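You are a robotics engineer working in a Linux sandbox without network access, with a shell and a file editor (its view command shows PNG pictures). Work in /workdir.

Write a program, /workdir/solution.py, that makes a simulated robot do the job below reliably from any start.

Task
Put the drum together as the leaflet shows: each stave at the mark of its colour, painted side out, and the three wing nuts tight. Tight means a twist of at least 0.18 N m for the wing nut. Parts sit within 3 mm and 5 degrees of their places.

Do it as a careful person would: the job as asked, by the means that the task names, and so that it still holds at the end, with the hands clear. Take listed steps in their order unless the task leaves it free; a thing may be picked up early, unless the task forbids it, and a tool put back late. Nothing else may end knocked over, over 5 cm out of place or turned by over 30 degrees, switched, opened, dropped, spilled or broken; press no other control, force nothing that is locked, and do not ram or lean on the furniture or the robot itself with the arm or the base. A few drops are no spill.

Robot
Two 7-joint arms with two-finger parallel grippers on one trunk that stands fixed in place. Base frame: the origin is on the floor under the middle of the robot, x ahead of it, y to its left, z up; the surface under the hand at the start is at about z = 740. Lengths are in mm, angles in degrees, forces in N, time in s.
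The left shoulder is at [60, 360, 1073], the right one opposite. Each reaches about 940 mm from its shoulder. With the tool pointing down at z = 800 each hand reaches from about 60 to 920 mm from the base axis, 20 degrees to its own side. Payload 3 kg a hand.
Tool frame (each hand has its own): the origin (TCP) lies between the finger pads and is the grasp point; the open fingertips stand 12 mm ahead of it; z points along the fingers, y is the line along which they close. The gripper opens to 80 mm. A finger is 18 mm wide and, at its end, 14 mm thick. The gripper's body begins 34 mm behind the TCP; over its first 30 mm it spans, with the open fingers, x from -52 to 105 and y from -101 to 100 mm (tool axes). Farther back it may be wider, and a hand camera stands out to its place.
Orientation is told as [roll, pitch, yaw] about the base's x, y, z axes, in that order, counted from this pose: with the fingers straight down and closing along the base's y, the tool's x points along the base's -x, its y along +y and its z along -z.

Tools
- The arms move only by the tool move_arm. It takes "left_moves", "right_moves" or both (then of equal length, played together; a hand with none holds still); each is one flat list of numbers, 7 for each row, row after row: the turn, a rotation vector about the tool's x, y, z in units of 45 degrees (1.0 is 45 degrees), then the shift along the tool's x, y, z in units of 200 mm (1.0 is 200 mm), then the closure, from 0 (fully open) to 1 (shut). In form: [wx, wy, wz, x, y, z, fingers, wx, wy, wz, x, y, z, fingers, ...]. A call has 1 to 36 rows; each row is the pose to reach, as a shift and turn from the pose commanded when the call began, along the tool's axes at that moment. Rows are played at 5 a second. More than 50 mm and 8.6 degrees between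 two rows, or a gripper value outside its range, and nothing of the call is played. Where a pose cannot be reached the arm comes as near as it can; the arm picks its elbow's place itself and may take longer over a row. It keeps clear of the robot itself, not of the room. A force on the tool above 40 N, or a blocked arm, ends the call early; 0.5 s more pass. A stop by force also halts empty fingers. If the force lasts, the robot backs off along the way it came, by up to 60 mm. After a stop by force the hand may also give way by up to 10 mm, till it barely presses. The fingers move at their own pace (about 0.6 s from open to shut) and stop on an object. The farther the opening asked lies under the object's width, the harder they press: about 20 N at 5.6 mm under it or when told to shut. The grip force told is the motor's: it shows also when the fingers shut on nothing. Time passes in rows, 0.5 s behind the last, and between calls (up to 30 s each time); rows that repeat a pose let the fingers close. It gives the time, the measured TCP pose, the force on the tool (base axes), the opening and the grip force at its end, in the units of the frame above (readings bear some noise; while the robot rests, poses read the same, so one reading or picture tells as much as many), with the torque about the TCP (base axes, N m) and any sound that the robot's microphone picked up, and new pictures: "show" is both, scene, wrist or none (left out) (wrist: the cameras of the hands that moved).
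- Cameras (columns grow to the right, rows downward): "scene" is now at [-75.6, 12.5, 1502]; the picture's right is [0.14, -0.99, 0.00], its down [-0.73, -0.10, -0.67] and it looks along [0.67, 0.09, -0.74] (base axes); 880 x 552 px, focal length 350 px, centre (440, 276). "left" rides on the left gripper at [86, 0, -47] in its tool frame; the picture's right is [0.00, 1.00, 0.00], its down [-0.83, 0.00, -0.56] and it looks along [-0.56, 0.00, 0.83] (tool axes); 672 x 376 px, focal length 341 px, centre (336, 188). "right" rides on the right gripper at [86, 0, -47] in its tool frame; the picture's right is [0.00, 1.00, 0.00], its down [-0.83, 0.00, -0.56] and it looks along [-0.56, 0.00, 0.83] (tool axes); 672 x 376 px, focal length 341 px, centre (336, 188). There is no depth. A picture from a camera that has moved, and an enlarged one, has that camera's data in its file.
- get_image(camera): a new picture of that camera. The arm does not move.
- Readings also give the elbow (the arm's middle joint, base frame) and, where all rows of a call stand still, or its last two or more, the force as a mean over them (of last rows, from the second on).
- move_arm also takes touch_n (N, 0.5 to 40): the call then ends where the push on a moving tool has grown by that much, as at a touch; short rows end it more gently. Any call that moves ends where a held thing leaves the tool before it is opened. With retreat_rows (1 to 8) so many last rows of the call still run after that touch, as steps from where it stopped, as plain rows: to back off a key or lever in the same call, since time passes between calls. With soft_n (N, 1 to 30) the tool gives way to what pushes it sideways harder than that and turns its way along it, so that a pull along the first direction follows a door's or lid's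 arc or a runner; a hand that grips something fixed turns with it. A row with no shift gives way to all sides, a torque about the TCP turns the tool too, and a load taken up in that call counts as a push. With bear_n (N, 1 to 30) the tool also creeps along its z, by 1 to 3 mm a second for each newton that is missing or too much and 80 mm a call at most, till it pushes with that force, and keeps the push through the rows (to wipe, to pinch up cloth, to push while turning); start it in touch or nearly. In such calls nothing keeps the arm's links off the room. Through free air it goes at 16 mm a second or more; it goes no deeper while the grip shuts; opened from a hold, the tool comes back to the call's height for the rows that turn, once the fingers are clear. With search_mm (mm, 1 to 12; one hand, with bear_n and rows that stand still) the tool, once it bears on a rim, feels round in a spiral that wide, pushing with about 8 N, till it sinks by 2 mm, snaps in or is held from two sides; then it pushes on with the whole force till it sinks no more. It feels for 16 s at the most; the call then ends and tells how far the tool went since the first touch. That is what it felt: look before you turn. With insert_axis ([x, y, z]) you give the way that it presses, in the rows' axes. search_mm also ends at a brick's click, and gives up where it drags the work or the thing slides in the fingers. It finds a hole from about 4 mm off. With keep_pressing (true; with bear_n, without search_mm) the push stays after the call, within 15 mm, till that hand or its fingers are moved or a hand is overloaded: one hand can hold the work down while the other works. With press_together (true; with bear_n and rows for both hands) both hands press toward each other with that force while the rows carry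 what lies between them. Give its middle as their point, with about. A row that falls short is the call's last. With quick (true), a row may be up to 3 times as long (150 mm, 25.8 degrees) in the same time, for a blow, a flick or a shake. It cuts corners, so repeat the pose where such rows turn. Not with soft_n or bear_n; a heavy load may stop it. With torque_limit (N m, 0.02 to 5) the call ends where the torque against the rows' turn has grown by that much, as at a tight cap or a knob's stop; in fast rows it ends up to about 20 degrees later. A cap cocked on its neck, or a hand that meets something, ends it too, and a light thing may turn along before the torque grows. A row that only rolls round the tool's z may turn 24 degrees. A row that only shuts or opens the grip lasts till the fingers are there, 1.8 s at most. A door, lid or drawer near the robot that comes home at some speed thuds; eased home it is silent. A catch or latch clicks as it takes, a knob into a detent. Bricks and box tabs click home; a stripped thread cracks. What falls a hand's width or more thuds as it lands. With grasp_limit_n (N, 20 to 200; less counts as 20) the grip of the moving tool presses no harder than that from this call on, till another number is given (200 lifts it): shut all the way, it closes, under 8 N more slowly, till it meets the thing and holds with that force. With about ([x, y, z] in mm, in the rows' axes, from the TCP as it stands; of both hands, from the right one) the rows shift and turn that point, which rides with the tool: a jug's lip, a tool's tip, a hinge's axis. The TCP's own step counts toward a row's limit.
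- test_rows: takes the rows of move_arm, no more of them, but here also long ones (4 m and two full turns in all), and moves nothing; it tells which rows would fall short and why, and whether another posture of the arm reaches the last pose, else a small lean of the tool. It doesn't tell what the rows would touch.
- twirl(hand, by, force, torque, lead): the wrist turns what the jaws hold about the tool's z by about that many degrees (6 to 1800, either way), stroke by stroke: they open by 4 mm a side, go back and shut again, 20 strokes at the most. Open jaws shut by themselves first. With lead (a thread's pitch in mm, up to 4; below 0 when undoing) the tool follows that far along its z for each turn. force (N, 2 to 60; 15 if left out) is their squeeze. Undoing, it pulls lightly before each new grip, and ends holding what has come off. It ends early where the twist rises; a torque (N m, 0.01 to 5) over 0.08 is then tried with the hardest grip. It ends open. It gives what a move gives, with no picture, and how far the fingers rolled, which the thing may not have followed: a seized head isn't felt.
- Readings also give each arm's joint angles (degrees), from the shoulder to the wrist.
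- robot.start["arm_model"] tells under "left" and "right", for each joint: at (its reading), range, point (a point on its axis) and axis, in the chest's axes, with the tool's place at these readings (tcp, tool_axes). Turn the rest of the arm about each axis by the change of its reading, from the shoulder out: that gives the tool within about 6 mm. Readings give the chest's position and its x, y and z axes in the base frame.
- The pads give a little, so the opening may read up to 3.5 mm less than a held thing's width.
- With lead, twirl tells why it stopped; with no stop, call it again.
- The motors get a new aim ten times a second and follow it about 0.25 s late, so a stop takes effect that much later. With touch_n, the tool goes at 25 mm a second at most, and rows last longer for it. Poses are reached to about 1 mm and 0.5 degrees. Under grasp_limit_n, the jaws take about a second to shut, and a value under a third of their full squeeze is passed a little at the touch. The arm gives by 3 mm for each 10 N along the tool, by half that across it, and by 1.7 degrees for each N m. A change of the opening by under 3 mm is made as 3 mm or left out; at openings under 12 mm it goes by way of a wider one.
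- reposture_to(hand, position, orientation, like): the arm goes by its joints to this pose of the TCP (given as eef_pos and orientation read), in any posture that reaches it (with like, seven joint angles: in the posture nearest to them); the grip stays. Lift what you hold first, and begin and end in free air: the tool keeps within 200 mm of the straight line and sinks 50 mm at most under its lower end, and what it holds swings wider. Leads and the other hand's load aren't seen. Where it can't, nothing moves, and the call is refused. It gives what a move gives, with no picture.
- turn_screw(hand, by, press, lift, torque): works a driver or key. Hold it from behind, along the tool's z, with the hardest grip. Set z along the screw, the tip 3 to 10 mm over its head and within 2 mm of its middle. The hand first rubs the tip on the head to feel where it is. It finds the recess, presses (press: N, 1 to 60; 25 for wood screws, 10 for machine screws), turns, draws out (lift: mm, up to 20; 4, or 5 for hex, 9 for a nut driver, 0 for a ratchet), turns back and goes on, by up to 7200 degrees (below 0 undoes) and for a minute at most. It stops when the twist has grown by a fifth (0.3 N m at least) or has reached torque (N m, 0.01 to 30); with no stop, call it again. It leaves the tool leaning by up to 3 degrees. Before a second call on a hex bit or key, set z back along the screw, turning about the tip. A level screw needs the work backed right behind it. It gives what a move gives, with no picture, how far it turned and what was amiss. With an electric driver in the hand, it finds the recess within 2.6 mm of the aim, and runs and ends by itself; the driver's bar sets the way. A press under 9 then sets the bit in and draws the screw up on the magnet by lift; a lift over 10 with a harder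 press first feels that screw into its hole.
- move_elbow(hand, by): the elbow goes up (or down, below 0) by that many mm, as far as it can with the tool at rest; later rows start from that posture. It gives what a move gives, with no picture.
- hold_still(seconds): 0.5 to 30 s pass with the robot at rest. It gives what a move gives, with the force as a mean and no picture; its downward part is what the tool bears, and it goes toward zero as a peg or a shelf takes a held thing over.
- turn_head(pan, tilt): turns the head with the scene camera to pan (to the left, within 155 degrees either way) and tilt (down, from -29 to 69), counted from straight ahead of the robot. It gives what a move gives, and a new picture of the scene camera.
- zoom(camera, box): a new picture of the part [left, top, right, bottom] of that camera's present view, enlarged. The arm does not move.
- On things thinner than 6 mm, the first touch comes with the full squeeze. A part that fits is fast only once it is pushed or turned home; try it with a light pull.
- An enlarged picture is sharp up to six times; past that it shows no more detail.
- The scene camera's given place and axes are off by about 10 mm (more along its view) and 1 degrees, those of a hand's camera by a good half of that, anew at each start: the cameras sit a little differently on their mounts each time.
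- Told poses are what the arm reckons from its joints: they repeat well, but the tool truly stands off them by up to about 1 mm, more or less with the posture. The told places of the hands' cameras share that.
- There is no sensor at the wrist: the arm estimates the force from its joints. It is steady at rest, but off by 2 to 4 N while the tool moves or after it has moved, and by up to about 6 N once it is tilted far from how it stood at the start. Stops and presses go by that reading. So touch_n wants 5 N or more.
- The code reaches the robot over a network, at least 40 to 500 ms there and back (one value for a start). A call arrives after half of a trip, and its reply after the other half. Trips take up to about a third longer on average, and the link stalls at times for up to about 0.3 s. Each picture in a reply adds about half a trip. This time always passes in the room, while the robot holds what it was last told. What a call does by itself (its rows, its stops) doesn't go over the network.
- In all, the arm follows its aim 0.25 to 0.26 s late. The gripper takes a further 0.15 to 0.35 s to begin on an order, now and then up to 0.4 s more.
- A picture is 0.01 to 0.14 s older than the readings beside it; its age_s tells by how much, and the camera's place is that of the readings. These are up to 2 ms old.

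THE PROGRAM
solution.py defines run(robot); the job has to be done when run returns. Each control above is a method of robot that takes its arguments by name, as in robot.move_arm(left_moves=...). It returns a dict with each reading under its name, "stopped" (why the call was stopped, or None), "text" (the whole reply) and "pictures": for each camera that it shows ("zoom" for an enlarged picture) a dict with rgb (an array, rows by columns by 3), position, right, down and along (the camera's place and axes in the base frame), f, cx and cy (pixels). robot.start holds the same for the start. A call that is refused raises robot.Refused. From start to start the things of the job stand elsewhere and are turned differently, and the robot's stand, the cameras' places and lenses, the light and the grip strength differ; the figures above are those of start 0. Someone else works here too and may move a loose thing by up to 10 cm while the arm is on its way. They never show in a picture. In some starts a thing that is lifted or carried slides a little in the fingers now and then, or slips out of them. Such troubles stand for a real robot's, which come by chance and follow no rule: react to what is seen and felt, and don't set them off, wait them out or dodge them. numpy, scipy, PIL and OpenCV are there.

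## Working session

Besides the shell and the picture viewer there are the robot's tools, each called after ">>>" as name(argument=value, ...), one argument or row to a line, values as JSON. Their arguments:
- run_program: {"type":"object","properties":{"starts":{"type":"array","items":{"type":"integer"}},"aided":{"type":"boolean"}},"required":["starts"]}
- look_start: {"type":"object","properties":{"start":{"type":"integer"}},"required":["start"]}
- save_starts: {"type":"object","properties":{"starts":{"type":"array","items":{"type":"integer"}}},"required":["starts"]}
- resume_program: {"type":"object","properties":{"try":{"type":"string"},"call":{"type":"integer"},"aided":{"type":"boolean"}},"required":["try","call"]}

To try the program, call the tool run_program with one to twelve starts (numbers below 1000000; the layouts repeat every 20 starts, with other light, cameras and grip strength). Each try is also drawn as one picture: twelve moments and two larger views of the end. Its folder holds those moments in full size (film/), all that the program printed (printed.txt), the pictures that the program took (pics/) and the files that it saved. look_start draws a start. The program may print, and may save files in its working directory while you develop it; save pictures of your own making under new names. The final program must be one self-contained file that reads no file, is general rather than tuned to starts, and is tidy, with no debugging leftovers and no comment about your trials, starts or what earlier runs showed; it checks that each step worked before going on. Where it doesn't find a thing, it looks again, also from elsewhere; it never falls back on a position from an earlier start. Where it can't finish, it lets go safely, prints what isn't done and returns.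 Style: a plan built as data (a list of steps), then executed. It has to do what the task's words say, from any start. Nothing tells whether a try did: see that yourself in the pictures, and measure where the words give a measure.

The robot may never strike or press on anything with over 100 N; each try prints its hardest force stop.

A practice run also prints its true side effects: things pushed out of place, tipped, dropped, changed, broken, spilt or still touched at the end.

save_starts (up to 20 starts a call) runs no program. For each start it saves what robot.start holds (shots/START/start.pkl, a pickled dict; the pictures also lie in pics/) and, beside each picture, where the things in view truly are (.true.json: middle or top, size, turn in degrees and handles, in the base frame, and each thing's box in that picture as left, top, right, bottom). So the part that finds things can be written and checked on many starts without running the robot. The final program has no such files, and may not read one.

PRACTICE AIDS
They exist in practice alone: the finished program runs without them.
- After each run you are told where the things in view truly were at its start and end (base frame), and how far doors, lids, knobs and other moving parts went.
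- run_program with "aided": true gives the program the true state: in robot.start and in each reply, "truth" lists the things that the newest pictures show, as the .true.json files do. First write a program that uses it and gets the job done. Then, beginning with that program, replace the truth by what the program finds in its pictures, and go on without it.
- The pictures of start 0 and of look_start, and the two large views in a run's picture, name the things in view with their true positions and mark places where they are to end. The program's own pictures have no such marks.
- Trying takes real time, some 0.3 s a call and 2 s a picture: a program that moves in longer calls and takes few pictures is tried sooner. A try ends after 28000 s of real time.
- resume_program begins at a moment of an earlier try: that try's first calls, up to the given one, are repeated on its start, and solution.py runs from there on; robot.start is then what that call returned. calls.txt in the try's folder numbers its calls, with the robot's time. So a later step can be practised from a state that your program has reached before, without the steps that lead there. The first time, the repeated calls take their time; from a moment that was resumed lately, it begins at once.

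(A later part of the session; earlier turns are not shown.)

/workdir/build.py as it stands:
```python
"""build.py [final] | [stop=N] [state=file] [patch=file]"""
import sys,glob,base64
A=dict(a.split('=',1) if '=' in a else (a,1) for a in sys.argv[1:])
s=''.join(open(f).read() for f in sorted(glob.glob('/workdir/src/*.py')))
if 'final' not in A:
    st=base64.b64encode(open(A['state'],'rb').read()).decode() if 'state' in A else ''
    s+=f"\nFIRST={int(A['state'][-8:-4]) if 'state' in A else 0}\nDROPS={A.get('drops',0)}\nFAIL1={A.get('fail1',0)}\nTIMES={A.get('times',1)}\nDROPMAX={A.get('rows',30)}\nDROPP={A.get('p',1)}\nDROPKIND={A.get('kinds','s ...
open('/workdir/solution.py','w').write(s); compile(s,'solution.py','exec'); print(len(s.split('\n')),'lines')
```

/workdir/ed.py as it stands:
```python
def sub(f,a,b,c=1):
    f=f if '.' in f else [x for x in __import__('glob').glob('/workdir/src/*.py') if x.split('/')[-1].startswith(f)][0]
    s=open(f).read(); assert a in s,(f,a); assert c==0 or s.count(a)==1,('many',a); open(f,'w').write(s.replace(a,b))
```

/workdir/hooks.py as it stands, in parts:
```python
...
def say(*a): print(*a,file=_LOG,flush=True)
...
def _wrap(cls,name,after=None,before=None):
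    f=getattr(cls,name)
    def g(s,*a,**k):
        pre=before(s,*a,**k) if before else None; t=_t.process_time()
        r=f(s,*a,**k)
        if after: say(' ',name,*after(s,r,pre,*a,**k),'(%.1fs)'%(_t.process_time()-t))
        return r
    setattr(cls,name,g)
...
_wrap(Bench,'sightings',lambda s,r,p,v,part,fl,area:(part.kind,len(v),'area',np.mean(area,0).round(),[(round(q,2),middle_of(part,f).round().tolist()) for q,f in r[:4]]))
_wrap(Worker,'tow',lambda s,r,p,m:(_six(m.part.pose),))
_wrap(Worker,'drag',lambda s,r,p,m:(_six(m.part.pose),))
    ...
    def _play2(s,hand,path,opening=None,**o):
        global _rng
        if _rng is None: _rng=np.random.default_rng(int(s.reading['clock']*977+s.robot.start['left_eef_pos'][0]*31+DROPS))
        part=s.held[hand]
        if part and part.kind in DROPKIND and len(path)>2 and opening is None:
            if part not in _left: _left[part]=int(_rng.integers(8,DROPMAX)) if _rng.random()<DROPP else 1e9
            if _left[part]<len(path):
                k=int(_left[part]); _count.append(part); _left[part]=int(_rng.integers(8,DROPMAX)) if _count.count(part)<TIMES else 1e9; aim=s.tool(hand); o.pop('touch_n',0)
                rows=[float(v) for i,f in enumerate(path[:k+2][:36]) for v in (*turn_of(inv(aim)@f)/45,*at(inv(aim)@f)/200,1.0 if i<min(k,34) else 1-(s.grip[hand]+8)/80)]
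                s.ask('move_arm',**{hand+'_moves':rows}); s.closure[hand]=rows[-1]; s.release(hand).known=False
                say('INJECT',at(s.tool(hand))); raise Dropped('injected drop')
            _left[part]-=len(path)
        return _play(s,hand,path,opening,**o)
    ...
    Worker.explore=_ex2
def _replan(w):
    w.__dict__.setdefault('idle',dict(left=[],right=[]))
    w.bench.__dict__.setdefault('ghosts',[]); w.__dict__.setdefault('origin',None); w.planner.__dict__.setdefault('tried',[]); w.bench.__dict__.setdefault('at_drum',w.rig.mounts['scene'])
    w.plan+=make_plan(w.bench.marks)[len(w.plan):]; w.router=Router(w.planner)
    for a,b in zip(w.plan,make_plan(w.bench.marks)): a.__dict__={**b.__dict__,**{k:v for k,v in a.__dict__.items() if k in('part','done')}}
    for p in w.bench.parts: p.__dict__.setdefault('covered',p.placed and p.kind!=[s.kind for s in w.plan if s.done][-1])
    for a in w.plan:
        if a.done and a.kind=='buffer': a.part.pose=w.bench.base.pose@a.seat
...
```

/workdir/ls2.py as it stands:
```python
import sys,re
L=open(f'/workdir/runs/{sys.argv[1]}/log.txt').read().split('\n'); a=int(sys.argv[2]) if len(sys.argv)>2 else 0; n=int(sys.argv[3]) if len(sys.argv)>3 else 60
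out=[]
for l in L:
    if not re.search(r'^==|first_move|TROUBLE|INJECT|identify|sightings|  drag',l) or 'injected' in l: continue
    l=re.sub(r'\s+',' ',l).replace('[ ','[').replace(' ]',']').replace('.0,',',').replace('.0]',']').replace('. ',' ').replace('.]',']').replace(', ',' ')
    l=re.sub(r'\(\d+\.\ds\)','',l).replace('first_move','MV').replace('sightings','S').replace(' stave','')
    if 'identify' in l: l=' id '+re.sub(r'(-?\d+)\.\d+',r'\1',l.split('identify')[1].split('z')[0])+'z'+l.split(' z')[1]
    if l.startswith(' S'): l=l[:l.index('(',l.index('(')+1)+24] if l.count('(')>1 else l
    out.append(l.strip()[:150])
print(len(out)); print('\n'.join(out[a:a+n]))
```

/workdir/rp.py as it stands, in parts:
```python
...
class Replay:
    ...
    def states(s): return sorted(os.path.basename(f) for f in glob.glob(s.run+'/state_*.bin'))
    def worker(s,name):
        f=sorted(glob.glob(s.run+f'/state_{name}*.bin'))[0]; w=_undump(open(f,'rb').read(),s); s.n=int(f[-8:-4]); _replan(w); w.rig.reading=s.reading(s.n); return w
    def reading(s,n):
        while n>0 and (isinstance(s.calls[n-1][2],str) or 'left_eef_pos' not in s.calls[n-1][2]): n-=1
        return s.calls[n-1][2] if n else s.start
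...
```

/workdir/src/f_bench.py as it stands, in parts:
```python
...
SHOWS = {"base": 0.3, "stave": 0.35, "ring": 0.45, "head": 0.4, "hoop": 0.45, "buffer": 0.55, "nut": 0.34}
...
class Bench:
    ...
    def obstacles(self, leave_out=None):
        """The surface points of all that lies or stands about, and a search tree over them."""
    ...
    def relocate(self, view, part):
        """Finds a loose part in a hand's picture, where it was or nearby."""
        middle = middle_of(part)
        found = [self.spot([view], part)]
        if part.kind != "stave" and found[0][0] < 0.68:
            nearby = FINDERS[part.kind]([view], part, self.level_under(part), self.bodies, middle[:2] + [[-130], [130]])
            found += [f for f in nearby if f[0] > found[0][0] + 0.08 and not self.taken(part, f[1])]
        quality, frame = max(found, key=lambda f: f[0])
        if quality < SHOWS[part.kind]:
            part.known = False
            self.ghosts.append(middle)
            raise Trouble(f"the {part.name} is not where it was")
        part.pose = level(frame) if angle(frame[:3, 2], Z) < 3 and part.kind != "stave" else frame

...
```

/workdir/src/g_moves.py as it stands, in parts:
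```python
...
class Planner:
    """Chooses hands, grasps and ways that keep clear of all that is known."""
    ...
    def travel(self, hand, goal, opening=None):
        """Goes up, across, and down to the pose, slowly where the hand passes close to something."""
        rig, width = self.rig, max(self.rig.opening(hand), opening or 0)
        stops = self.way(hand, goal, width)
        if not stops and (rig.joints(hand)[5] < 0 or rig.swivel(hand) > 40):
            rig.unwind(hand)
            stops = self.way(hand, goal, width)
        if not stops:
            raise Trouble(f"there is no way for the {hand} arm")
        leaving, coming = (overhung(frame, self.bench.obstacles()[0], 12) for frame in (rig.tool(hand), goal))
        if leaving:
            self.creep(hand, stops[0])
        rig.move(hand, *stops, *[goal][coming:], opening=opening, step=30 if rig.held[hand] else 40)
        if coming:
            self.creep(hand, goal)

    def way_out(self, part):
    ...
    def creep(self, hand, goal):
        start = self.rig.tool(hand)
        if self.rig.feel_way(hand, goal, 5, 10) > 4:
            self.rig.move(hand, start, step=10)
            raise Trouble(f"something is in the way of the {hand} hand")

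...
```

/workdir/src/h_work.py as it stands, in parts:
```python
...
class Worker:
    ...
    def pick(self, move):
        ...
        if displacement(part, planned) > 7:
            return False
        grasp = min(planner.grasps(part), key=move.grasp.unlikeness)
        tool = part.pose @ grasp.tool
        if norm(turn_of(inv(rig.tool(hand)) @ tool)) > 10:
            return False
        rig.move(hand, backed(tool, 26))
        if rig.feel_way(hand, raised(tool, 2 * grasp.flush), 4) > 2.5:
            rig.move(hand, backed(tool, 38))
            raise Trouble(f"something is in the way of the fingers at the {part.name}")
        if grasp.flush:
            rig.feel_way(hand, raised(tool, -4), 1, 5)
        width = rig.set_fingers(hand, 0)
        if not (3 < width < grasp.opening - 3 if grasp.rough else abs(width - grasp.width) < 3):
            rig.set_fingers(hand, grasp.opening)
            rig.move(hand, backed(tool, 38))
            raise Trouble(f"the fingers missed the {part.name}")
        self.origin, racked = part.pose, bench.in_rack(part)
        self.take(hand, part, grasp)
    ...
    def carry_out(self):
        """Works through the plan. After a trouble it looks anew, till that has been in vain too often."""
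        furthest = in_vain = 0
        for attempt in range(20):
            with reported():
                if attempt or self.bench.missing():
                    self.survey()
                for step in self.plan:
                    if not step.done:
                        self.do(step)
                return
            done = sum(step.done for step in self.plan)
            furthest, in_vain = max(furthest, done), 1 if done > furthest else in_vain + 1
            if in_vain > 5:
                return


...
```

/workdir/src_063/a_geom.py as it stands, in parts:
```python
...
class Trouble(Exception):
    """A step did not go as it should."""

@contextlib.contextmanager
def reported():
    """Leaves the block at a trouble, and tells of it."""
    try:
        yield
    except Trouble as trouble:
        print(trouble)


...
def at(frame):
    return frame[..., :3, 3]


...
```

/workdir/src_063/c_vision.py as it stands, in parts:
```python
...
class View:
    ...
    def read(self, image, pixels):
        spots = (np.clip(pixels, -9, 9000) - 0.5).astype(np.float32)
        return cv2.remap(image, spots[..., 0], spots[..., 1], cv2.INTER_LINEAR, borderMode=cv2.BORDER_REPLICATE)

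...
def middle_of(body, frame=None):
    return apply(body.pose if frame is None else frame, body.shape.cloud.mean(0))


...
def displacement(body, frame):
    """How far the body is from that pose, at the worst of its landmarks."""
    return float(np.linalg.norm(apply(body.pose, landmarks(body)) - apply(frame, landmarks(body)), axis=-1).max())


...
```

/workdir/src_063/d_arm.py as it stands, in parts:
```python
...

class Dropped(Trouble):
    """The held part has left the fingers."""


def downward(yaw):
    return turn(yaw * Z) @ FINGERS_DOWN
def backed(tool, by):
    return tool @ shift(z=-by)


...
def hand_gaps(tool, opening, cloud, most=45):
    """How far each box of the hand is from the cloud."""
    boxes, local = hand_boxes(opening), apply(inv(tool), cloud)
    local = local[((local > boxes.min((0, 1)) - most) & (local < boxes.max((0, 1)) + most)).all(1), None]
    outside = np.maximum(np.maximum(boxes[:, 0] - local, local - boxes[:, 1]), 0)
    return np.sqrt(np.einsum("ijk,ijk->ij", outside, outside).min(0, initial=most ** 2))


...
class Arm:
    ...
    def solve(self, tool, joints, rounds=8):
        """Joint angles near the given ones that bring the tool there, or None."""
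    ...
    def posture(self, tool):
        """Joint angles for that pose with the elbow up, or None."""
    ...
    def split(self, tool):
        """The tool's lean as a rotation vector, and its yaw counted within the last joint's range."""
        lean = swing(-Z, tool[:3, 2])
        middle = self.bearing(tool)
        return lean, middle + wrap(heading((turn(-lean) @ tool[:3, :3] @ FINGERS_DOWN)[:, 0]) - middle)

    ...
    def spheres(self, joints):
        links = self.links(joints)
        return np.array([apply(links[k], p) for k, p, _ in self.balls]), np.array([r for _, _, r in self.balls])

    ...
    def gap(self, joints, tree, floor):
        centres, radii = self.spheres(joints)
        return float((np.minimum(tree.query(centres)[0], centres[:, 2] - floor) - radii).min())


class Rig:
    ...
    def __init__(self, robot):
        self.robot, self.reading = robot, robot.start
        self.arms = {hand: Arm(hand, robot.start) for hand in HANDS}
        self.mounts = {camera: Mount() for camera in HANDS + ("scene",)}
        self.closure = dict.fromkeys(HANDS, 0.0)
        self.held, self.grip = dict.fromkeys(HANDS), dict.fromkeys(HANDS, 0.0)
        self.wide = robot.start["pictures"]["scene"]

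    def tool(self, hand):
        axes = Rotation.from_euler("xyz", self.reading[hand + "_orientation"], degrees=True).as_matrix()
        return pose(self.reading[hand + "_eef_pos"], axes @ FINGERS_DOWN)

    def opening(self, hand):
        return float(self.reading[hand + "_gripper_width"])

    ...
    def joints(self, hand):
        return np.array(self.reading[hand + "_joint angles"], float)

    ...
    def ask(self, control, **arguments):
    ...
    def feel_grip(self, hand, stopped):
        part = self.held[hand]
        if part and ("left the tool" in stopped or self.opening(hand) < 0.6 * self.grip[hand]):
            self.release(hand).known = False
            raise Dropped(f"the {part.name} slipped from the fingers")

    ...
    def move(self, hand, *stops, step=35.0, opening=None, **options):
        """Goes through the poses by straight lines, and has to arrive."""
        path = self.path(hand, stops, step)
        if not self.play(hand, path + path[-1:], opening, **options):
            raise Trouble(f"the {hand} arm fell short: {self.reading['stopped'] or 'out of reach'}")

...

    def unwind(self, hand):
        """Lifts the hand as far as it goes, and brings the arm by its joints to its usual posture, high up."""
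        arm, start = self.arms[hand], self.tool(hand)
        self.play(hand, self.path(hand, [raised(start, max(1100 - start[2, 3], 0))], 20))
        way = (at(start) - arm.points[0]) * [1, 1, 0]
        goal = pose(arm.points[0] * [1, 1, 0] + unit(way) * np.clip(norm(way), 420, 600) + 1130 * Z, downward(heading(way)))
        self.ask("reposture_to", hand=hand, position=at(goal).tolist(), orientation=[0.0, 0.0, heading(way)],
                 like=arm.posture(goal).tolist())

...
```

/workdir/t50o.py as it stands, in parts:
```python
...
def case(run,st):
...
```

```bash
cd /workdir && cat > e2.py <<'E'
from ed import sub
sub('d_','''class Dropped(Trouble):
    """The held part has left the fingers."""


''','')
sub('d_','''            raise Dropped(f"the {part.name} slipped from the fingers")''','''            self.slips += 1
            raise Trouble(f"the {part.name} slipped from the fingers")''')
sub('d_','''        self.wide = robot.start["pictures"]["scene"]
''','''        self.wide, self.slips = robot.start["pictures"]["scene"], 0
''')
sub('a_','''    """Leaves the block at a trouble, and tells of it."""
    try:
        yield
    except Trouble as trouble:''','''    """Leaves the block at a trouble, or where a picture gives nothing to reckon with, and tells of it."""
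    try:
        yield
    except (Trouble, ValueError, IndexError) as trouble:''')
sub('h_','''        """Works through the plan. After a trouble it looks anew, till that has been in vain too often."""
        furthest = in_vain = 0
        for attempt in range(20):
            with reported():''','''        """Works through the plan. After a trouble it looks anew, till that has been in vain too often; a slip is no such case."""
        furthest = in_vain = 0
        for attempt in range(40):
            slips = self.rig.slips
            with reported():''')
sub('h_','''            furthest, in_vain = max(furthest, done), 1 if done > furthest else in_vain + 1
            if in_vain > 5:''','''            furthest, in_vain = max(furthest, done), in_vain * (done <= furthest) + (self.rig.slips == slips)
            if in_vain > 6:''')
s=open('hooks.py').read()
s=s.replace("raise Dropped('injected drop')","s.slips+=1; raise Trouble('injected drop')")
s=s.replace("def _replan(w):\n","@contextlib.contextmanager\ndef reported():\n    try: yield\n    except Trouble as t: print(t)\n    except (ValueError,IndexError) as t: say('!! TROUBLE BUG',_tb.format_exc()); print('BUG',repr(t))\ndef _replan(w):\n    w.rig.__dict__.setdefault('slips',0)\n")
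open('hooks.py','w').write(s)
E
python e2.py; python build.py; for s in 154 155 156; do echo "--- $s"; python ls2.py 063_start$s 0 400 | grep -n "TROUBLE" -B3 -A0 | grep -v "== s" | awk '/injected/{next} {print}' | cut -c1-175 | tail -22; done
```

```text
2879 lines
--- 154
65-MV buffer [770 -202 740 -0 1 126] 0.95 right grasp [-0 0 15 -0 -0 -6] seat
67-MV buffer [523 57 741 -1 1 162] 2.64 right grasp [1 -0 16 37 -3 164] seat
68:!! TROUBLE the buffer is not where it was
--
71-id  buffer [523 56 741 -0 0 161] z [-0 0 1] y [-0.32 -0.95 0]
73-MV buffer [523 57 741 -0 0 162] 3.62 right grasp [1 -0 16 38 -4 164] seat
74:!! TROUBLE the buffer is not where it was
--- 155
109-id  nut [668 -78 750 25 114 -14] z [0.81 -0.37 -0.45] y [0.42 0.91 0.01]
111-MV nut [668 -78 750 25 115 -15] 8.79 right grasp [-8 0 12 -153 1 94] ('stage' [463 -113 752 112 71 -66])
112:!! TROUBLE something is in the way of the fingers at the nut
--- 156
93-MV nut [736 -213 753 -126 56 73] 8.74 right grasp [-6 -0 10 0 -110 0] ('stage' [420 -183 753 -87 92 51])
94-MV nut [420 -183 753 -87 92 51] 5.71 left grasp [-10 -0 12 127 1 -127] ('stage' [575 -210 744 1 34 -4])
95:!! TROUBLE the nut is not where it was
--
104-id  nut [419 -187 752 -86 90 53] z [0.03 0.89 -0.45] y [-1 0.04 0.01]
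105-MV nut [420 -187 752 -87 90 53] 7.11 left grasp [-10 0 13 -125 0 129] ('stage' [425 -175 744 -52 1 171])
106-MV nut [420 -175 740 -0 0 179] 0.52 right grasp [0 0 19 0 -0 -180] seat
107:!! TROUBLE there is no way for the left arm
109:!! TROUBLE there is no way for the left arm
```

```bash
cd /workdir && grep -n "buffer is not where" -B7 runs/063_start154/log.txt | cut -c1-200 | head -18; echo; grep -n "no way for" -B9 -A3 runs/063_start156/log.txt | cut -c1-200 | head -24; echo; grep -n "in the way of the fingers" -B5 runs/063_start155/log.txt | cut -c1-260 | head
```

```text
482-  # 423 r 2  t 782.5 [580.7, 91.9, 933.2] [1.8, -0.8, 113.4] F [0.6, -0.5, 1.8] M [-0.16, -0.04, -0.04] w 29.0 0.0 
483-  # 424 r 5  t 784.2 [582.2, 90.8, 971.0] [1.7, -0.8, 113.4] F [0.5, -0.7, -1.1] M [0.02, -0.07, 0.1] w 29.0 0.0 
484-  spot buffer 0.66 at [580.29  91.64 918.83] moved [-0.51  1.96 -0.49] [-0.17  0.02  0.  ] (0.1s)
485-== step 14 buffer call 425 t 784.2
486-  first_move buffer [523.  57. 741.  -1.   1. 162.] 2.64 right grasp [  1.  -0.  16.  37.  -3. 164.] seat  (0.5s)
487-  # 426 r 28  t 791.7 [506.7, 65.3, 791.2] [-0.2, -26.0, -29.7] F [1.4, -0.2, 1.6] M [0.0, 0.02, -0.35] w 34.3 0.0 
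488-  spot buffer 0.54 at [522.69  56.46 740.25] moved [-0.34 -0.16 -1.19] [ 0.14  0.29 -0.  ] (0.1s)
489:!! TROUBLE the buffer is not where it was
--
511-== step 14 buffer call 441 t 818.4
512-  first_move buffer [523.  57. 741.  -0.   0. 162.] 3.62 right grasp [  1.  -0.  16.  38.  -4. 164.] seat  (3.8s)
513-  # 442 l 22  t 830.3 [379.0, 600.4, 1100.0] [-0.3, 0.2, 0.1] F [1.2, 0.5, 0.1] M [-0.02, 0.01, -0.02] w 79.9 0.1 
514-  # 443 l 1  t 831.1 [379.0, 600.4, 1099.9] [-0.3, 0.2, 0.1] F [1.1, 0.7, -0.1] M [-0.05, -0.04, -0.05] w 79.9 0.1 
515-  # 445 l 6  t 835.5 [380.1, 600.0, 1099.4] [-0.1, 0.2, 0.2] F [0.0, -1.2, 0.4] M [0.23, -0.11, 0.03] w 79.9 0.1 
516-  # 446 r 27  t 841.6 [506.4, 66.3, 793.2] [0.0, -25.9, -30.0] F [0.8, -0.2, 1.0] M [0.15, -0.09, -0.23] w 34.3 0.0 
517-  spot buffer 0.52 at [522.74  56.72 740.13] moved [-0.33  0.05 -1.11] [ 0.08  0.24 -0.  ] (0.1s)
518:!! TROUBLE the buffer is not where it was

798-  # 716 l 5  t 1341.2 [479.9, -206.8, 799.3] [0.1, -29.2, -91.9] F [-2.5, 2.7, -2.9] M [-0.36, -0.29, 0.3] w 38.9 34.1 
799-  # 717 l 20  t 1345.8 [425.8, -175.0, 785.3] [0.0, 54.4, -1.9] F [1.8, -1.1, -1.2] M [0.16, 0.14, 0.13] w 38.9 34.5 
800-  track_held 0.86 [0.77] moved [-0.26 -0.01 -0.2   0.31  0.84 -0.19] (0.2s)
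801-  # 719 l 5 {'touch_n': 7.0} t 1347.6 [425.4, -175.2, 767.2] [0.2, 53.9, -1.4] F [2.1, 0.7, -4.5] M [-0.19, 0.49, 0.26] w 38.9 33.8 
802-  # 720 l 10 {'touch_n': 5} t 1350.2 [425.6, -175.1, 760.6] [-0.2, 53.6, -2.0] F [0.7, 2.2, -2.1] M [0.04, 0.23, 0.32] w 38.9 34.8 ["stopped in row 10 (left hand): the force on the tool changed by
803-  # 721 l 2  t 1351.1 [425.6, -175.0, 761.6] [-0.2, 53.6, -2.0] F [0.0, 2.6, -3.8] M [-0.04, 0.19, 0.35] w 38.9 34.4 
804-  # 722 l 2  t 1352.5 [425.4, -175.1, 761.6] [-0.1, 53.3, -2.2] F [1.9, 0.9, -3.0] M [-0.05, 0.37, 0.18] w 53.9 0.1 
805-  # 723 l 5  t 1354.2 [455.4, -175.0, 783.7] [-1.0, 53.2, -2.8] F [1.2, -0.9, -2.7] M [0.02, 0.29, 0.09] w 53.9 0.0 
806-  first_move nut [ 420. -175.  740.   -0.    0.  179.] 0.52 right grasp [   0.    0.   19.    0.   -0. -180.] seat  (0.4s)
807:!! TROUBLE there is no way for the left arm
808-== survey call 723 t 1354.2
809:!! TROUBLE there is no way for the left arm
810-  # 724 l 16  t 1358.0 [454.7, -175.9, 1029.7] [-0.5, 53.1, -2.5] F [0.7, 2.0, -4.4] M [-0.07, 0.39, 0.31] w 53.9 0.1 ['left hand out of reach, approached as far as the arm can: row 13 (row 13: th
811-  # 726 l 19  t 1365.2 [378.3, 600.6, 1100.8] [0.0, -0.1, -0.1] F [0.8, 0.9, -3.0] M [-0.05, -0.01, 0.2] w 53.9 0.0 
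812-  track_base [581.62  56.15 739.65  -0.    -0.    -0.81] sup [0.69] scene off [-0.  0.  0. -0.  0.  0.] (0.2s)

755-  # 619 r 30  t 1225.3 [680.8, -84.5, 789.0] [0.0, -0.1, 155.6] F [-0.5, 0.1, 1.4] M [-0.09, -0.17, -0.21] w 53.5 0.1 
756-  spot nut 0.63 at [665.77 -77.49 751.71] moved [-2.39  0.87  1.27] [-0.58  1.13  0.02] (0.1s)
757-  # 621 r 2  t 1226.7 [677.9, -83.0, 777.8] [-0.1, -0.1, 155.1] F [-0.8, -0.4, 2.5] M [-0.11, -0.3, 0.01] w 53.5 0.0 
758-  # 622 r 6 {'touch_n': 7.0} t 1228.5 [682.3, -82.2, 767.4] [-0.4, 0.7, 155.1] F [-0.6, 0.7, 1.3] M [-0.2, -0.11, -0.27] w 53.5 0.1 ['the right forearm leant on something, up to 46 N', 'hardest press of base, trunk or arm so far: 46 N', 'stopped in row 6 (
759-  # 623 r 2  t 1229.5 [678.0, -82.8, 788.4] [0.1, -0.2, 155.1] F [0.4, 0.4, 1.0] M [-0.35, -0.02, -0.24] w 53.5 0.1 ['the right forearm leant on something, up to 11 N', 'hardest press of base, trunk or arm so far: 46 N']
760:!! TROUBLE something is in the way of the fingers at the nut
```

```bash
cd /workdir && cat > t83.py <<'E'
from rp import *
R=Replay('063_start155'); st=[s for s in R.states() if int(s[-8:-4])<=622]; st.sort(key=lambda s:s[-8:]); print(st[-2:])
w=R.worker(st[-1][6:-4]); rd=R.reading(622); w.rig.reading=rd
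print(R.calls[621][2]['text'][-420:])
arm=w.rig.arms['right']; j=w.rig.joints('right'); tool=w.rig.tool('right'); cloud,tree=w.bench.obstacles()
print('base',at(w.bench.base.pose),[(p.kind,at(p.pose).round()) for p in w.bench.parts if p.kind in('nut','buffer') and p.placed])
for name,jj in ('actual',j),('nominal',arm.posture(tool)):
    c,r=arm.spheres(jj); d,i=tree.query(c); print(name,jj.round()); print(np.c_[c,r,d-r,cloud[i]].round())
print(hand_gaps(tool,54,cloud))
E
python t83.py; grep -l "leant on" runs/0[3-6]*/log.txt | head -20
```

```text
['state_99_0607.bin', 'state_17_0617.bin']
e tool's z of: [280.0, -100.0]
the right forearm leant on something, up to 46 N
chest position: [-0.1, 0.2, 1073.1]
chest axes: [[1.0, 0.0001, 0.0001], [-0.0001, 1.0, 0.0001], [-0.0001, -0.0001, 1.0]]
head pan, tilt: [10.0, 46.4]
hardest press of base, trunk or arm so far: 46 N
stops so far: 1
stopped in row 6 (right hand): the arm was blocked (forearm on something outside); the commanded pose is now the measured one
base [630.81 106.69 738.91] [('buffer', array([730., 105., 918.])), ('buffer', array([583., 193., 918.])), ('buffer', array([580.,  22., 918.])), ('nut', array([583., 193., 934.])), ('nut', array([730., 105., 934.]))]
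actual [  42.   50.  -20.   94.   23.   40. -144.]
[[ 579.  -25.  973.   56.    0.  578.   19.  938.]
 [ 525.  -40. 1016.   50.   61.  578.   19.  938.]
 [ 475.  -76. 1058.   50.  135.  578.   19.  938.]
 [ 421. -133. 1107.   62.  213.  573.   15.  930.]
 [ 359. -145. 1155.   65.  284.  573.   15.  930.]
 [ 297. -187. 1216.   85.  360.  573.   15.  930.]
 [ 593.  -98.  973.   58.   60.  584.    5.  918.]
 [ 637.  -90.  920.   55.   54.  584.    5.  918.]
 [ 679.  -82.  982.   55.   72.  651.   24.  918.]]
nominal [  17.   48.    8.   94.  -10.   38. -125.]
[[ 566.  -62.  973.   56.   30.  580.   12.  930.]
 [ 522.  -94. 1017.   50.   98.  575.   13.  930.]
 [ 488. -143. 1062.   50.  172.  575.   13.  930.]
 [ 457. -213. 1113.   62.  252.  575.   13.  930.]
 [ 404. -245. 1164.   65.  323.  575.   13.  930.]
 [ 334. -265. 1224.   85.  386.  573.   15.  930.]
 [ 603. -127.  973.   58.   86.  584.    5.  918.]
 [ 642. -105.  920.   55.   69.  584.    5.  918.]
 [ 679.  -83.  982.   55.   73.  651.   24.  918.]]
[10.68 26.73 13.57 30.52 43.42 23.89 45.   45.   45.   44.55]
runs/063_start155/log.txt
```

```bash
cd /workdir && cat > e3.py <<'E'
from ed import sub
sub('g_','''        rig.move(hand, *stops, *[goal][coming:], opening=opening, step=30 if rig.held[hand] else 40)
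        if coming:
            self.creep(hand, goal)
''','''        rig.move(hand, *stops, opening=opening, step=step)
        if self.forearm_room(hand, goal) < 15:
            rig.raise_elbow(hand)
            if self.forearm_room(hand, goal) < 3:
                raise Trouble(f"there is no room for the {hand} forearm")
        if coming:
            self.creep(hand, goal)
        elif abs(goal - stops[-1]).max() > 0.1:
            rig.move(hand, goal, step=step)

    def forearm_room(self, hand, goal):
        """The room that the arm will have a little beyond the goal, if it keeps the posture that it has."""
        arm = self.rig.arms[hand]
        joints = arm.solve(backed(goal, -28), self.rig.joints(hand), 40)
        return np.inf if joints is None else arm.gap(joints, self.bench.obstacles()[1], self.bench.floor)
''')
sub('g_','''        rig, width = self.rig, max(self.rig.opening(hand), opening or 0)
''','''        rig, width, step = self.rig, max(self.rig.opening(hand), opening or 0), 30 if self.rig.held[hand] else 40
''')
sub('d_','''    def unwind(self, hand):''','''    def raise_elbow(self, hand):
        self.feel_grip(hand, self.ask("move_elbow", hand=hand, by=150.0)["stopped"] or "")

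    def unwind(self, hand):''')
sub('f_','''        if quality < SHOWS[part.kind]:
            part.known = False''','''        if quality < SHOWS[part.kind] * (0.85 if displacement(part, frame) < 3 else 1):
            part.known = False''')
sub('h_','''            rig.move(hand, backed(tool, 38))
            raise Trouble(f"the fingers missed the {part.name}")''','''            rig.move(hand, backed(tool, 38))
            bench.ghosts += [middle_of(part)] * (width < 3)
            raise Trouble(f"the fingers missed the {part.name}")''')
s=open('hooks.py').read()
s=s.replace("_wrap(Worker,'tow',","_wrap(Rig,'raise_elbow',lambda s,r,p,h:(h,p,s.joints(h),s.reading['text'][-150:].replace('\\n',' ')),lambda s,h:s.joints(h))\n_fr=Planner.forearm_room\ndef _fr2(s,*a):\n    r=_fr(s,*a)\n    if r<30: say('  forearm_room',round(r,1))\n    return r\nPlanner.forearm_room=_fr2\n_wrap(Worker,'tow',",1)
open('hooks.py','w').write(s)
E
python e3.py; grep -n "def displacement" -A4 src/*.py | cut -c1-170; python build.py state=runs/063_start155/state_17_0617.bin stop=18
```

```text
src/c_vision.py:324:def displacement(body, frame):
src/c_vision.py-325-    """How far the body is from that pose, at the worst of its landmarks."""
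src/c_vision.py-326-    return float(np.linalg.norm(apply(body.pose, landmarks(body)) - apply(frame, landmarks(body)), axis=-1).max())
src/c_vision.py-327-
src/c_vision.py-328-
2902 lines
```

>>> resume_program(
  try="runs/063_start155",
  call=617,
)

```text
start 155: the program ran to its end; ended at 1416 s after 103 calls; force stops 0; side effects: none; picture: runs/066_start155/film.png
truly, at the start (base frame, mm): drum base middle [644.0, 105.0, 840.0], turned -90.0 degrees; red stave middle [664.0, 448.0, 814.0], turned -84.0 degrees; white stave middle [718.0, 376.0, 814.0], turned -84.0 degrees; blue stave middle [773.0, 303.0, 814.0], turned -84.0 degrees; red stave middle [727.0, 298.0, 814.0], turned -84.0 degrees; white stave middle [755.0, 458.0, 814.0], turned -84.0 degrees; blue stave middle [672.0, 371.0, 814.0], turned -84.0 degrees; red stave middle [764.0, 381.0, 814.0], turned -84.0 degrees; white stave middle [681.0, 293.0, 814.0], turned -84.0 degrees; blue stave middle [710.0, 453.0, 814.0], turned -84.0 degrees; bearing ring middle [534.0, -104.0, 750.0], turned -89.0 degrees; drum head middle [722.0, -104.0, 751.0], turned -86.0 degrees; tension hoop middle [540.0, 362.0, 748.0], turned -59.0 degrees; buffer middle [532.0, -219.0, 746.0], turned 132.0 degrees; buffer middle [516.0, 65.0, 746.0], turned -76.0 degrees; buffer middle [422.0, -204.0, 746.0], turned 179.0 degrees
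truly, at the end (base frame, mm): drum base middle [644.0, 106.0, 840.0], turned -91.0 degrees; white stave middle [580.0, 66.0, 820.0], turned -50.0 degrees; blue stave middle [581.0, 149.0, 820.0], turned -130.0 degrees; blue stave middle [618.0, 43.0, 820.0], turned -10.0 degrees; red stave middle [565.0, 108.0, 820.0], turned -91.0 degrees; white stave middle [620.0, 170.0, 820.0], turned -171.0 degrees; bearing ring middle [631.0, 107.0, 889.0], turned -135.0 degrees; drum head middle [632.0, 107.0, 905.0], turned -72.0 degrees; tension hoop middle [644.0, 107.0, 911.0], turned -91.0 degrees; buffer middle [581.0, 193.0, 925.0], turned 162.0 degrees; buffer middle [579.0, 21.0, 925.0], turned 73.0 degrees; buffer middle [729.0, 105.0, 925.0], turned 174.0 degrees; wing nut middle [581.0, 193.0, 948.0], turned -115.0 degrees; wing nut middle [729.0, 105.0, 948.0], turned -115.0 degrees; wing nut middle [579.0, 21.0, 948.0], turned -146.0 degrees; red lunch pot middle [496.0, 720.0, 767.0], turned -90.0 degrees
there is no room for the right forearm
```

```bash
cd /workdir && grep -n "forearm_room\|raise_elbow\|TROUBLE\|first_move" runs/066_start155/log.txt | cut -c1-330 | head -24; head -8 runs/066_start155/log.txt | cut -c1-200
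```

```text
2:  first_move nut [668. -78. 750.  25. 115. -15.] 8.79 right grasp [  -8.    0.   12. -153.    1.   94.] ('stage', [463.0, -113.0, 752.0, 112.0, 71.0, -66.0])  (4.3s)
5:  forearm_room -1.7
6:  raise_elbow right [  45.7   25.3  -27.6   82.5   11.8   75.1 -138.4] [  45.7   25.3  -27.7   82.6   11.8   75.  -138.3]  as the arm can: row 1 chest position: [0.0, 0.2, 1073.1] chest axes: [[1.0, 0.0, 0.0], [0.0, 1.0, 0.0], [0.0, 0.0, 1.0]] head pan, tilt: [10.0, 46.4] (0.0s)
7:  forearm_room -1.7
8:!! TROUBLE there is no room for the right forearm
26:  first_move nut [668. -78. 750.  25. 115. -15.] 8.87 right grasp [-10.   0.  11.  -0. -97.  -0.] ('stage', [463.0, -127.0, 752.0, -108.0, 76.0, 64.0])  (4.5s)
46:  first_move nut [ 463. -127.  752. -108.   76.   64.] 5.49 left grasp [ -10.    0.   12. -127.    1.  127.] ('stage', [458.0, -125.0, 744.0, -19.0, 30.0, 64.0])  (0.6s)
51:  first_move nut [ 462. -135.  747.  -88.   44.   69.] 0.03 right grasp [ -7.  -3.  27.  15. -90.  15.] ('stage', [462.0, -135.0, 747.0, -88.0, 44.0, 69.0])  (1.0s)
75:  first_move nut [ 462. -131.  750.  -97.   70.   71.] 3.22 right grasp [-10.  -0.  15.   0. -64.   0.] ('stage', [462.0, -125.0, 744.0, -32.0, 23.0, 104.0])  (0.6s)
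96:  first_move nut [ 460. -120.  739.    0.   -0.  108.] 0.51 right grasp [ 0.  0. 19.  0. -0.  0.] seat  (0.2s)
99:  first_move nut [ 462. -128.  739.    0.   -0.  108.] 0.51 right grasp [ 0.  0. 19.  0.  0.  0.] seat  (0.3s)
== step 17 nut call 617 t 1208.2
  first_move nut [668. -78. 750.  25. 115. -15.] 8.79 right grasp [  -8.    0.   12. -153.    1.   94.] ('stage', [463.0, -113.0, 752.0, 112.0, 71.0, -66.0])  (4.3s)
  # 618 l 19  t 1217.1 [378.6, 600.7, 1098.1] [0.0, -0.2, 0.2] F [-0.2, -1.3, -0.3] M [0.38, 0.01, -0.05] w 80.0 0.1 
  # 619 r 22  t 1222.5 [681.2, -84.2, 1099.5] [0.1, 0.0, 155.7] F [-1.5, -0.2, 0.9] M [-0.12, -0.38, -0.2] w 53.5 0.0 
  forearm_room -1.7
  raise_elbow right [  45.7   25.3  -27.6   82.5   11.8   75.1 -138.4] [  45.7   25.3  -27.7   82.6   11.8   75.  -138.3]  as the arm can: row 1 chest position: [0.0, 0.2, 1073.1] chest axes: [[1.0, 0
  forearm_room -1.7
!! TROUBLE there is no room for the right forearm
```

```bash
cd /workdir && cat > e4.py <<'E'
from ed import sub
sub('g_','''        if self.forearm_room(hand, goal) < 15:
            rig.raise_elbow(hand)
            if self.forearm_room(hand, goal) < 3:
                raise Trouble(f"there is no room for the {hand} forearm")
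''','''        if self.forearm_room(hand, goal) < 3:
            raise Trouble(f"there is no room for the {hand} forearm")
''')
sub('d_','''    def raise_elbow(self, hand):
        self.feel_grip(hand, self.ask("move_elbow", hand=hand, by=150.0)["stopped"] or "")

''','')
s=open('hooks.py').read().split('\n')
open('hooks.py','w').write('\n'.join(l for l in s if not l.startswith("_wrap(Rig,'raise_elbow'")))
E
python e4.py; python build.py; cat sim.py | head -40; (timeout 280 python sim.py 0 > v/sim0.txt 2>&1 &  timeout 280 python sim.py 1 > v/sim1.txt 2>&1; wait); cut -c1-160 v/sim0.txt | tail -12; cut -c1-160 v/sim1.txt | tail -12
```

```text
2896 lines
"""router-only simulation"""
from rp import *
import sys
import rp; rp._LOG=open("/dev/null","w")
def load_w(run,name='00'):
    R=Replay(run); return R,R.worker(name)
def teleport(w,upto):
    b=w.bench
    for s in w.plan[:upto]:
        if s.done: continue
        c=[p for p in b.parts if p.name==s.name and not p.placed and p.known]
        if c: p=c[0]; p.pose=b.base.pose@s.seat; p.placed=True; s.part=p
        s.done=True
def simulate(w,first=0,last=18,quiet=False):
    b=w.bench; teleport(w,first); out=[]
    for s in w.plan[first:last]:
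        if s.done: continue
        n=''
        for k in range(6):
            t=time.process_time()
            try: m=w.router.first_move(s)
            except Trouble as e: n+='X'; break
            if m.seats: m.part.pose=m.goal; m.part.placed=True; s.part=m.part; s.done=True; n+='%s%.1f'%(m.hand[0],m.cost); break
            m.part.pose=w.router.settled(m.part,m.goal); n+='%s>'%m.hand[0]+('(%ds)'%(time.process_time()-t) if time.process_time()-t>8 else '')
        out.append(n)
    return out
if __name__=='__main__':
    for run in sorted(glob.glob('runs/04[12]_start*'))[int(sys.argv[1])::2]:
        R,w=load_w(run[5:]); b=w.bench
        print(run[-3:],[x.name for x in b.missing()],[(*middle_of(p)[:2].round().astype(int).tolist(),round(p.pose[2,2])) for p in b.parts if p.kind=='nut' and p.known],' '.join(simulate(w,9)),[at(p.pose).round().tolist() for p in b.parts if not p.placed],flush=True)
100 [] [(652, -360, 0), (560, -338, 0), (744, -373, 0)] l0.6 r0.4 l0.8 l0.9 r0.8 l1.1 r>l1.0 r>l0.6 r>l0.4 []
102 [] [(822, -364, 0), (560, -323, 0), (711, -326, 0)] l0.6 r0.4 l0.8 r0.9 r0.7 r0.9 r>l1.0 r>l0.6 r>l0.5 []
104 [] [(688, -247, 0), (635, -238, 1), (843, -180, 0)] r0.6 r0.4 l0.8 r0.9 r0.7 r0.7 r1.1 r>r0.6 r>r0.8 []
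106 [] [(652, -202, 0), (594, -174, 1), (746, -195, 0)] r0.6 r0.4 l0.8 r1.3 r1.1 r0.7 l1.1 r>r1.0 r>r0.8 []
108 [] [(637, -369, 0), (794, -322, 0), (723, -334, 1)] l0.6 r0.4 l0.8 r0.9 r0.6 r0.8 r1.2 r>l0.6 r>l0.5 []
110 [] [(558, -224, 0), (836, -238, 0), (676, -223, 0)] r0.6 r0.5 l0.8 l0.9 r1.0 r0.7 r>l0.7 r>r1.3 r>r0.4 []
112 [] [(579, -282, 0), (397, -298, 0), (714, -301, 0)] r0.6 r0.4 l0.8 l0.7 r0.7 r0.7 l>l0.5 r>l0.5 r>l0.5 []
114 [] [(844, -352, 0), (668, -346, 1), (486, -349, 0)] l0.6 r0.4 l0.8 r0.9 r0.7 r0.8 r1.2 r>l0.6 r>r>l0.4 []
116 [] [(589, -301, 1), (733, -296, 0), (665, -275, 0)] r0.6 r0.4 l0.8 r0.8 r>(15s)r0.6 r>r0.6 r0.7 r>l0.5 r>l0.4 []
118 [] [(628, -264, 0), (806, -215, 0), (702, -246, 0)] l0.6 r0.5 l0.8 l0.6 l0.7 r0.6 r>l0.6 r>l0.7 r>r0.5 []
101 [] [(672, -301, 1), (729, -281, 0), (592, -272, 0)] l0.6 r0.4 l0.8 l0.8 r0.7 r0.6 r0.7 r>l0.5 r>r0.4 []
103 [] [(681, -350, 1), (620, -350, 1), (839, -350, 0)] r0.6 r0.4 l0.8 l0.9 r0.6 r1.4 r1.2 r0.7 r>l0.4 []
105 [] [(629, -382, 0), (677, -321, 0), (915, -278, 0)] l0.6 r0.4 l0.8 r0.9 r0.7 r0.7 r>l1.0 r>l0.6 r>r>l0.5 []
107 [] [(612, -334, 1), (661, -358, 1), (827, -350, 0)] l0.6 r0.5 l0.8 r0.9 r0.7 r0.8 r1.1 r0.6 r>l0.6 []
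109 [] [(592, -241, 0), (678, -222, 0), (667, -286, 0)] l0.6 r0.4 l0.8 l0.8 r0.7 r0.7 r>l0.6 r>r0.5 r>r0.7 []
111 [] [(692, -306, 0), (744, -295, 0), (884, -290, 0)] l0.6 r0.5 l0.8 l1.4 r0.9 r0.7 r>l1.4 r>l0.6 r>(18s)r>l0.6 []
113 [] [(684, -294, 1), (575, -289, 0), (745, -303, 0)] r0.6 r0.4 l0.8 r0.6 r0.7 l0.7 r0.7 r>r0.5 r>r>r0.5 []
115 [] [(606, -246, 0), (696, -240, 1), (887, -179, 0)] l0.6 r0.4 l0.8 l0.6 l0.8 r>r0.6 r>l0.6 r>l0.7 r>l>r0.5 []
117 [] [(655, -301, 0), (523, -333, 0), (740, -293, 0)] r0.6 r0.4 l0.8 l0.8 l0.8 r0.9 r>l0.5 r>l0.4 r>l>r0.5 []
119 [] [(635, -310, 1), (681, -308, 1), (802, -302, 0)] r0.6 r0.4 l0.8 r0.8 r0.8 r0.9 r0.8 r0.7 r>r0.4 []
```

```bash
cd /workdir && rm -rf src_066 && cp -r src src_066 && python build.py && df -h /workdir | tail -1
```

```text
2896 lines
/dev/vda        252G   12G   70G  15% /
```

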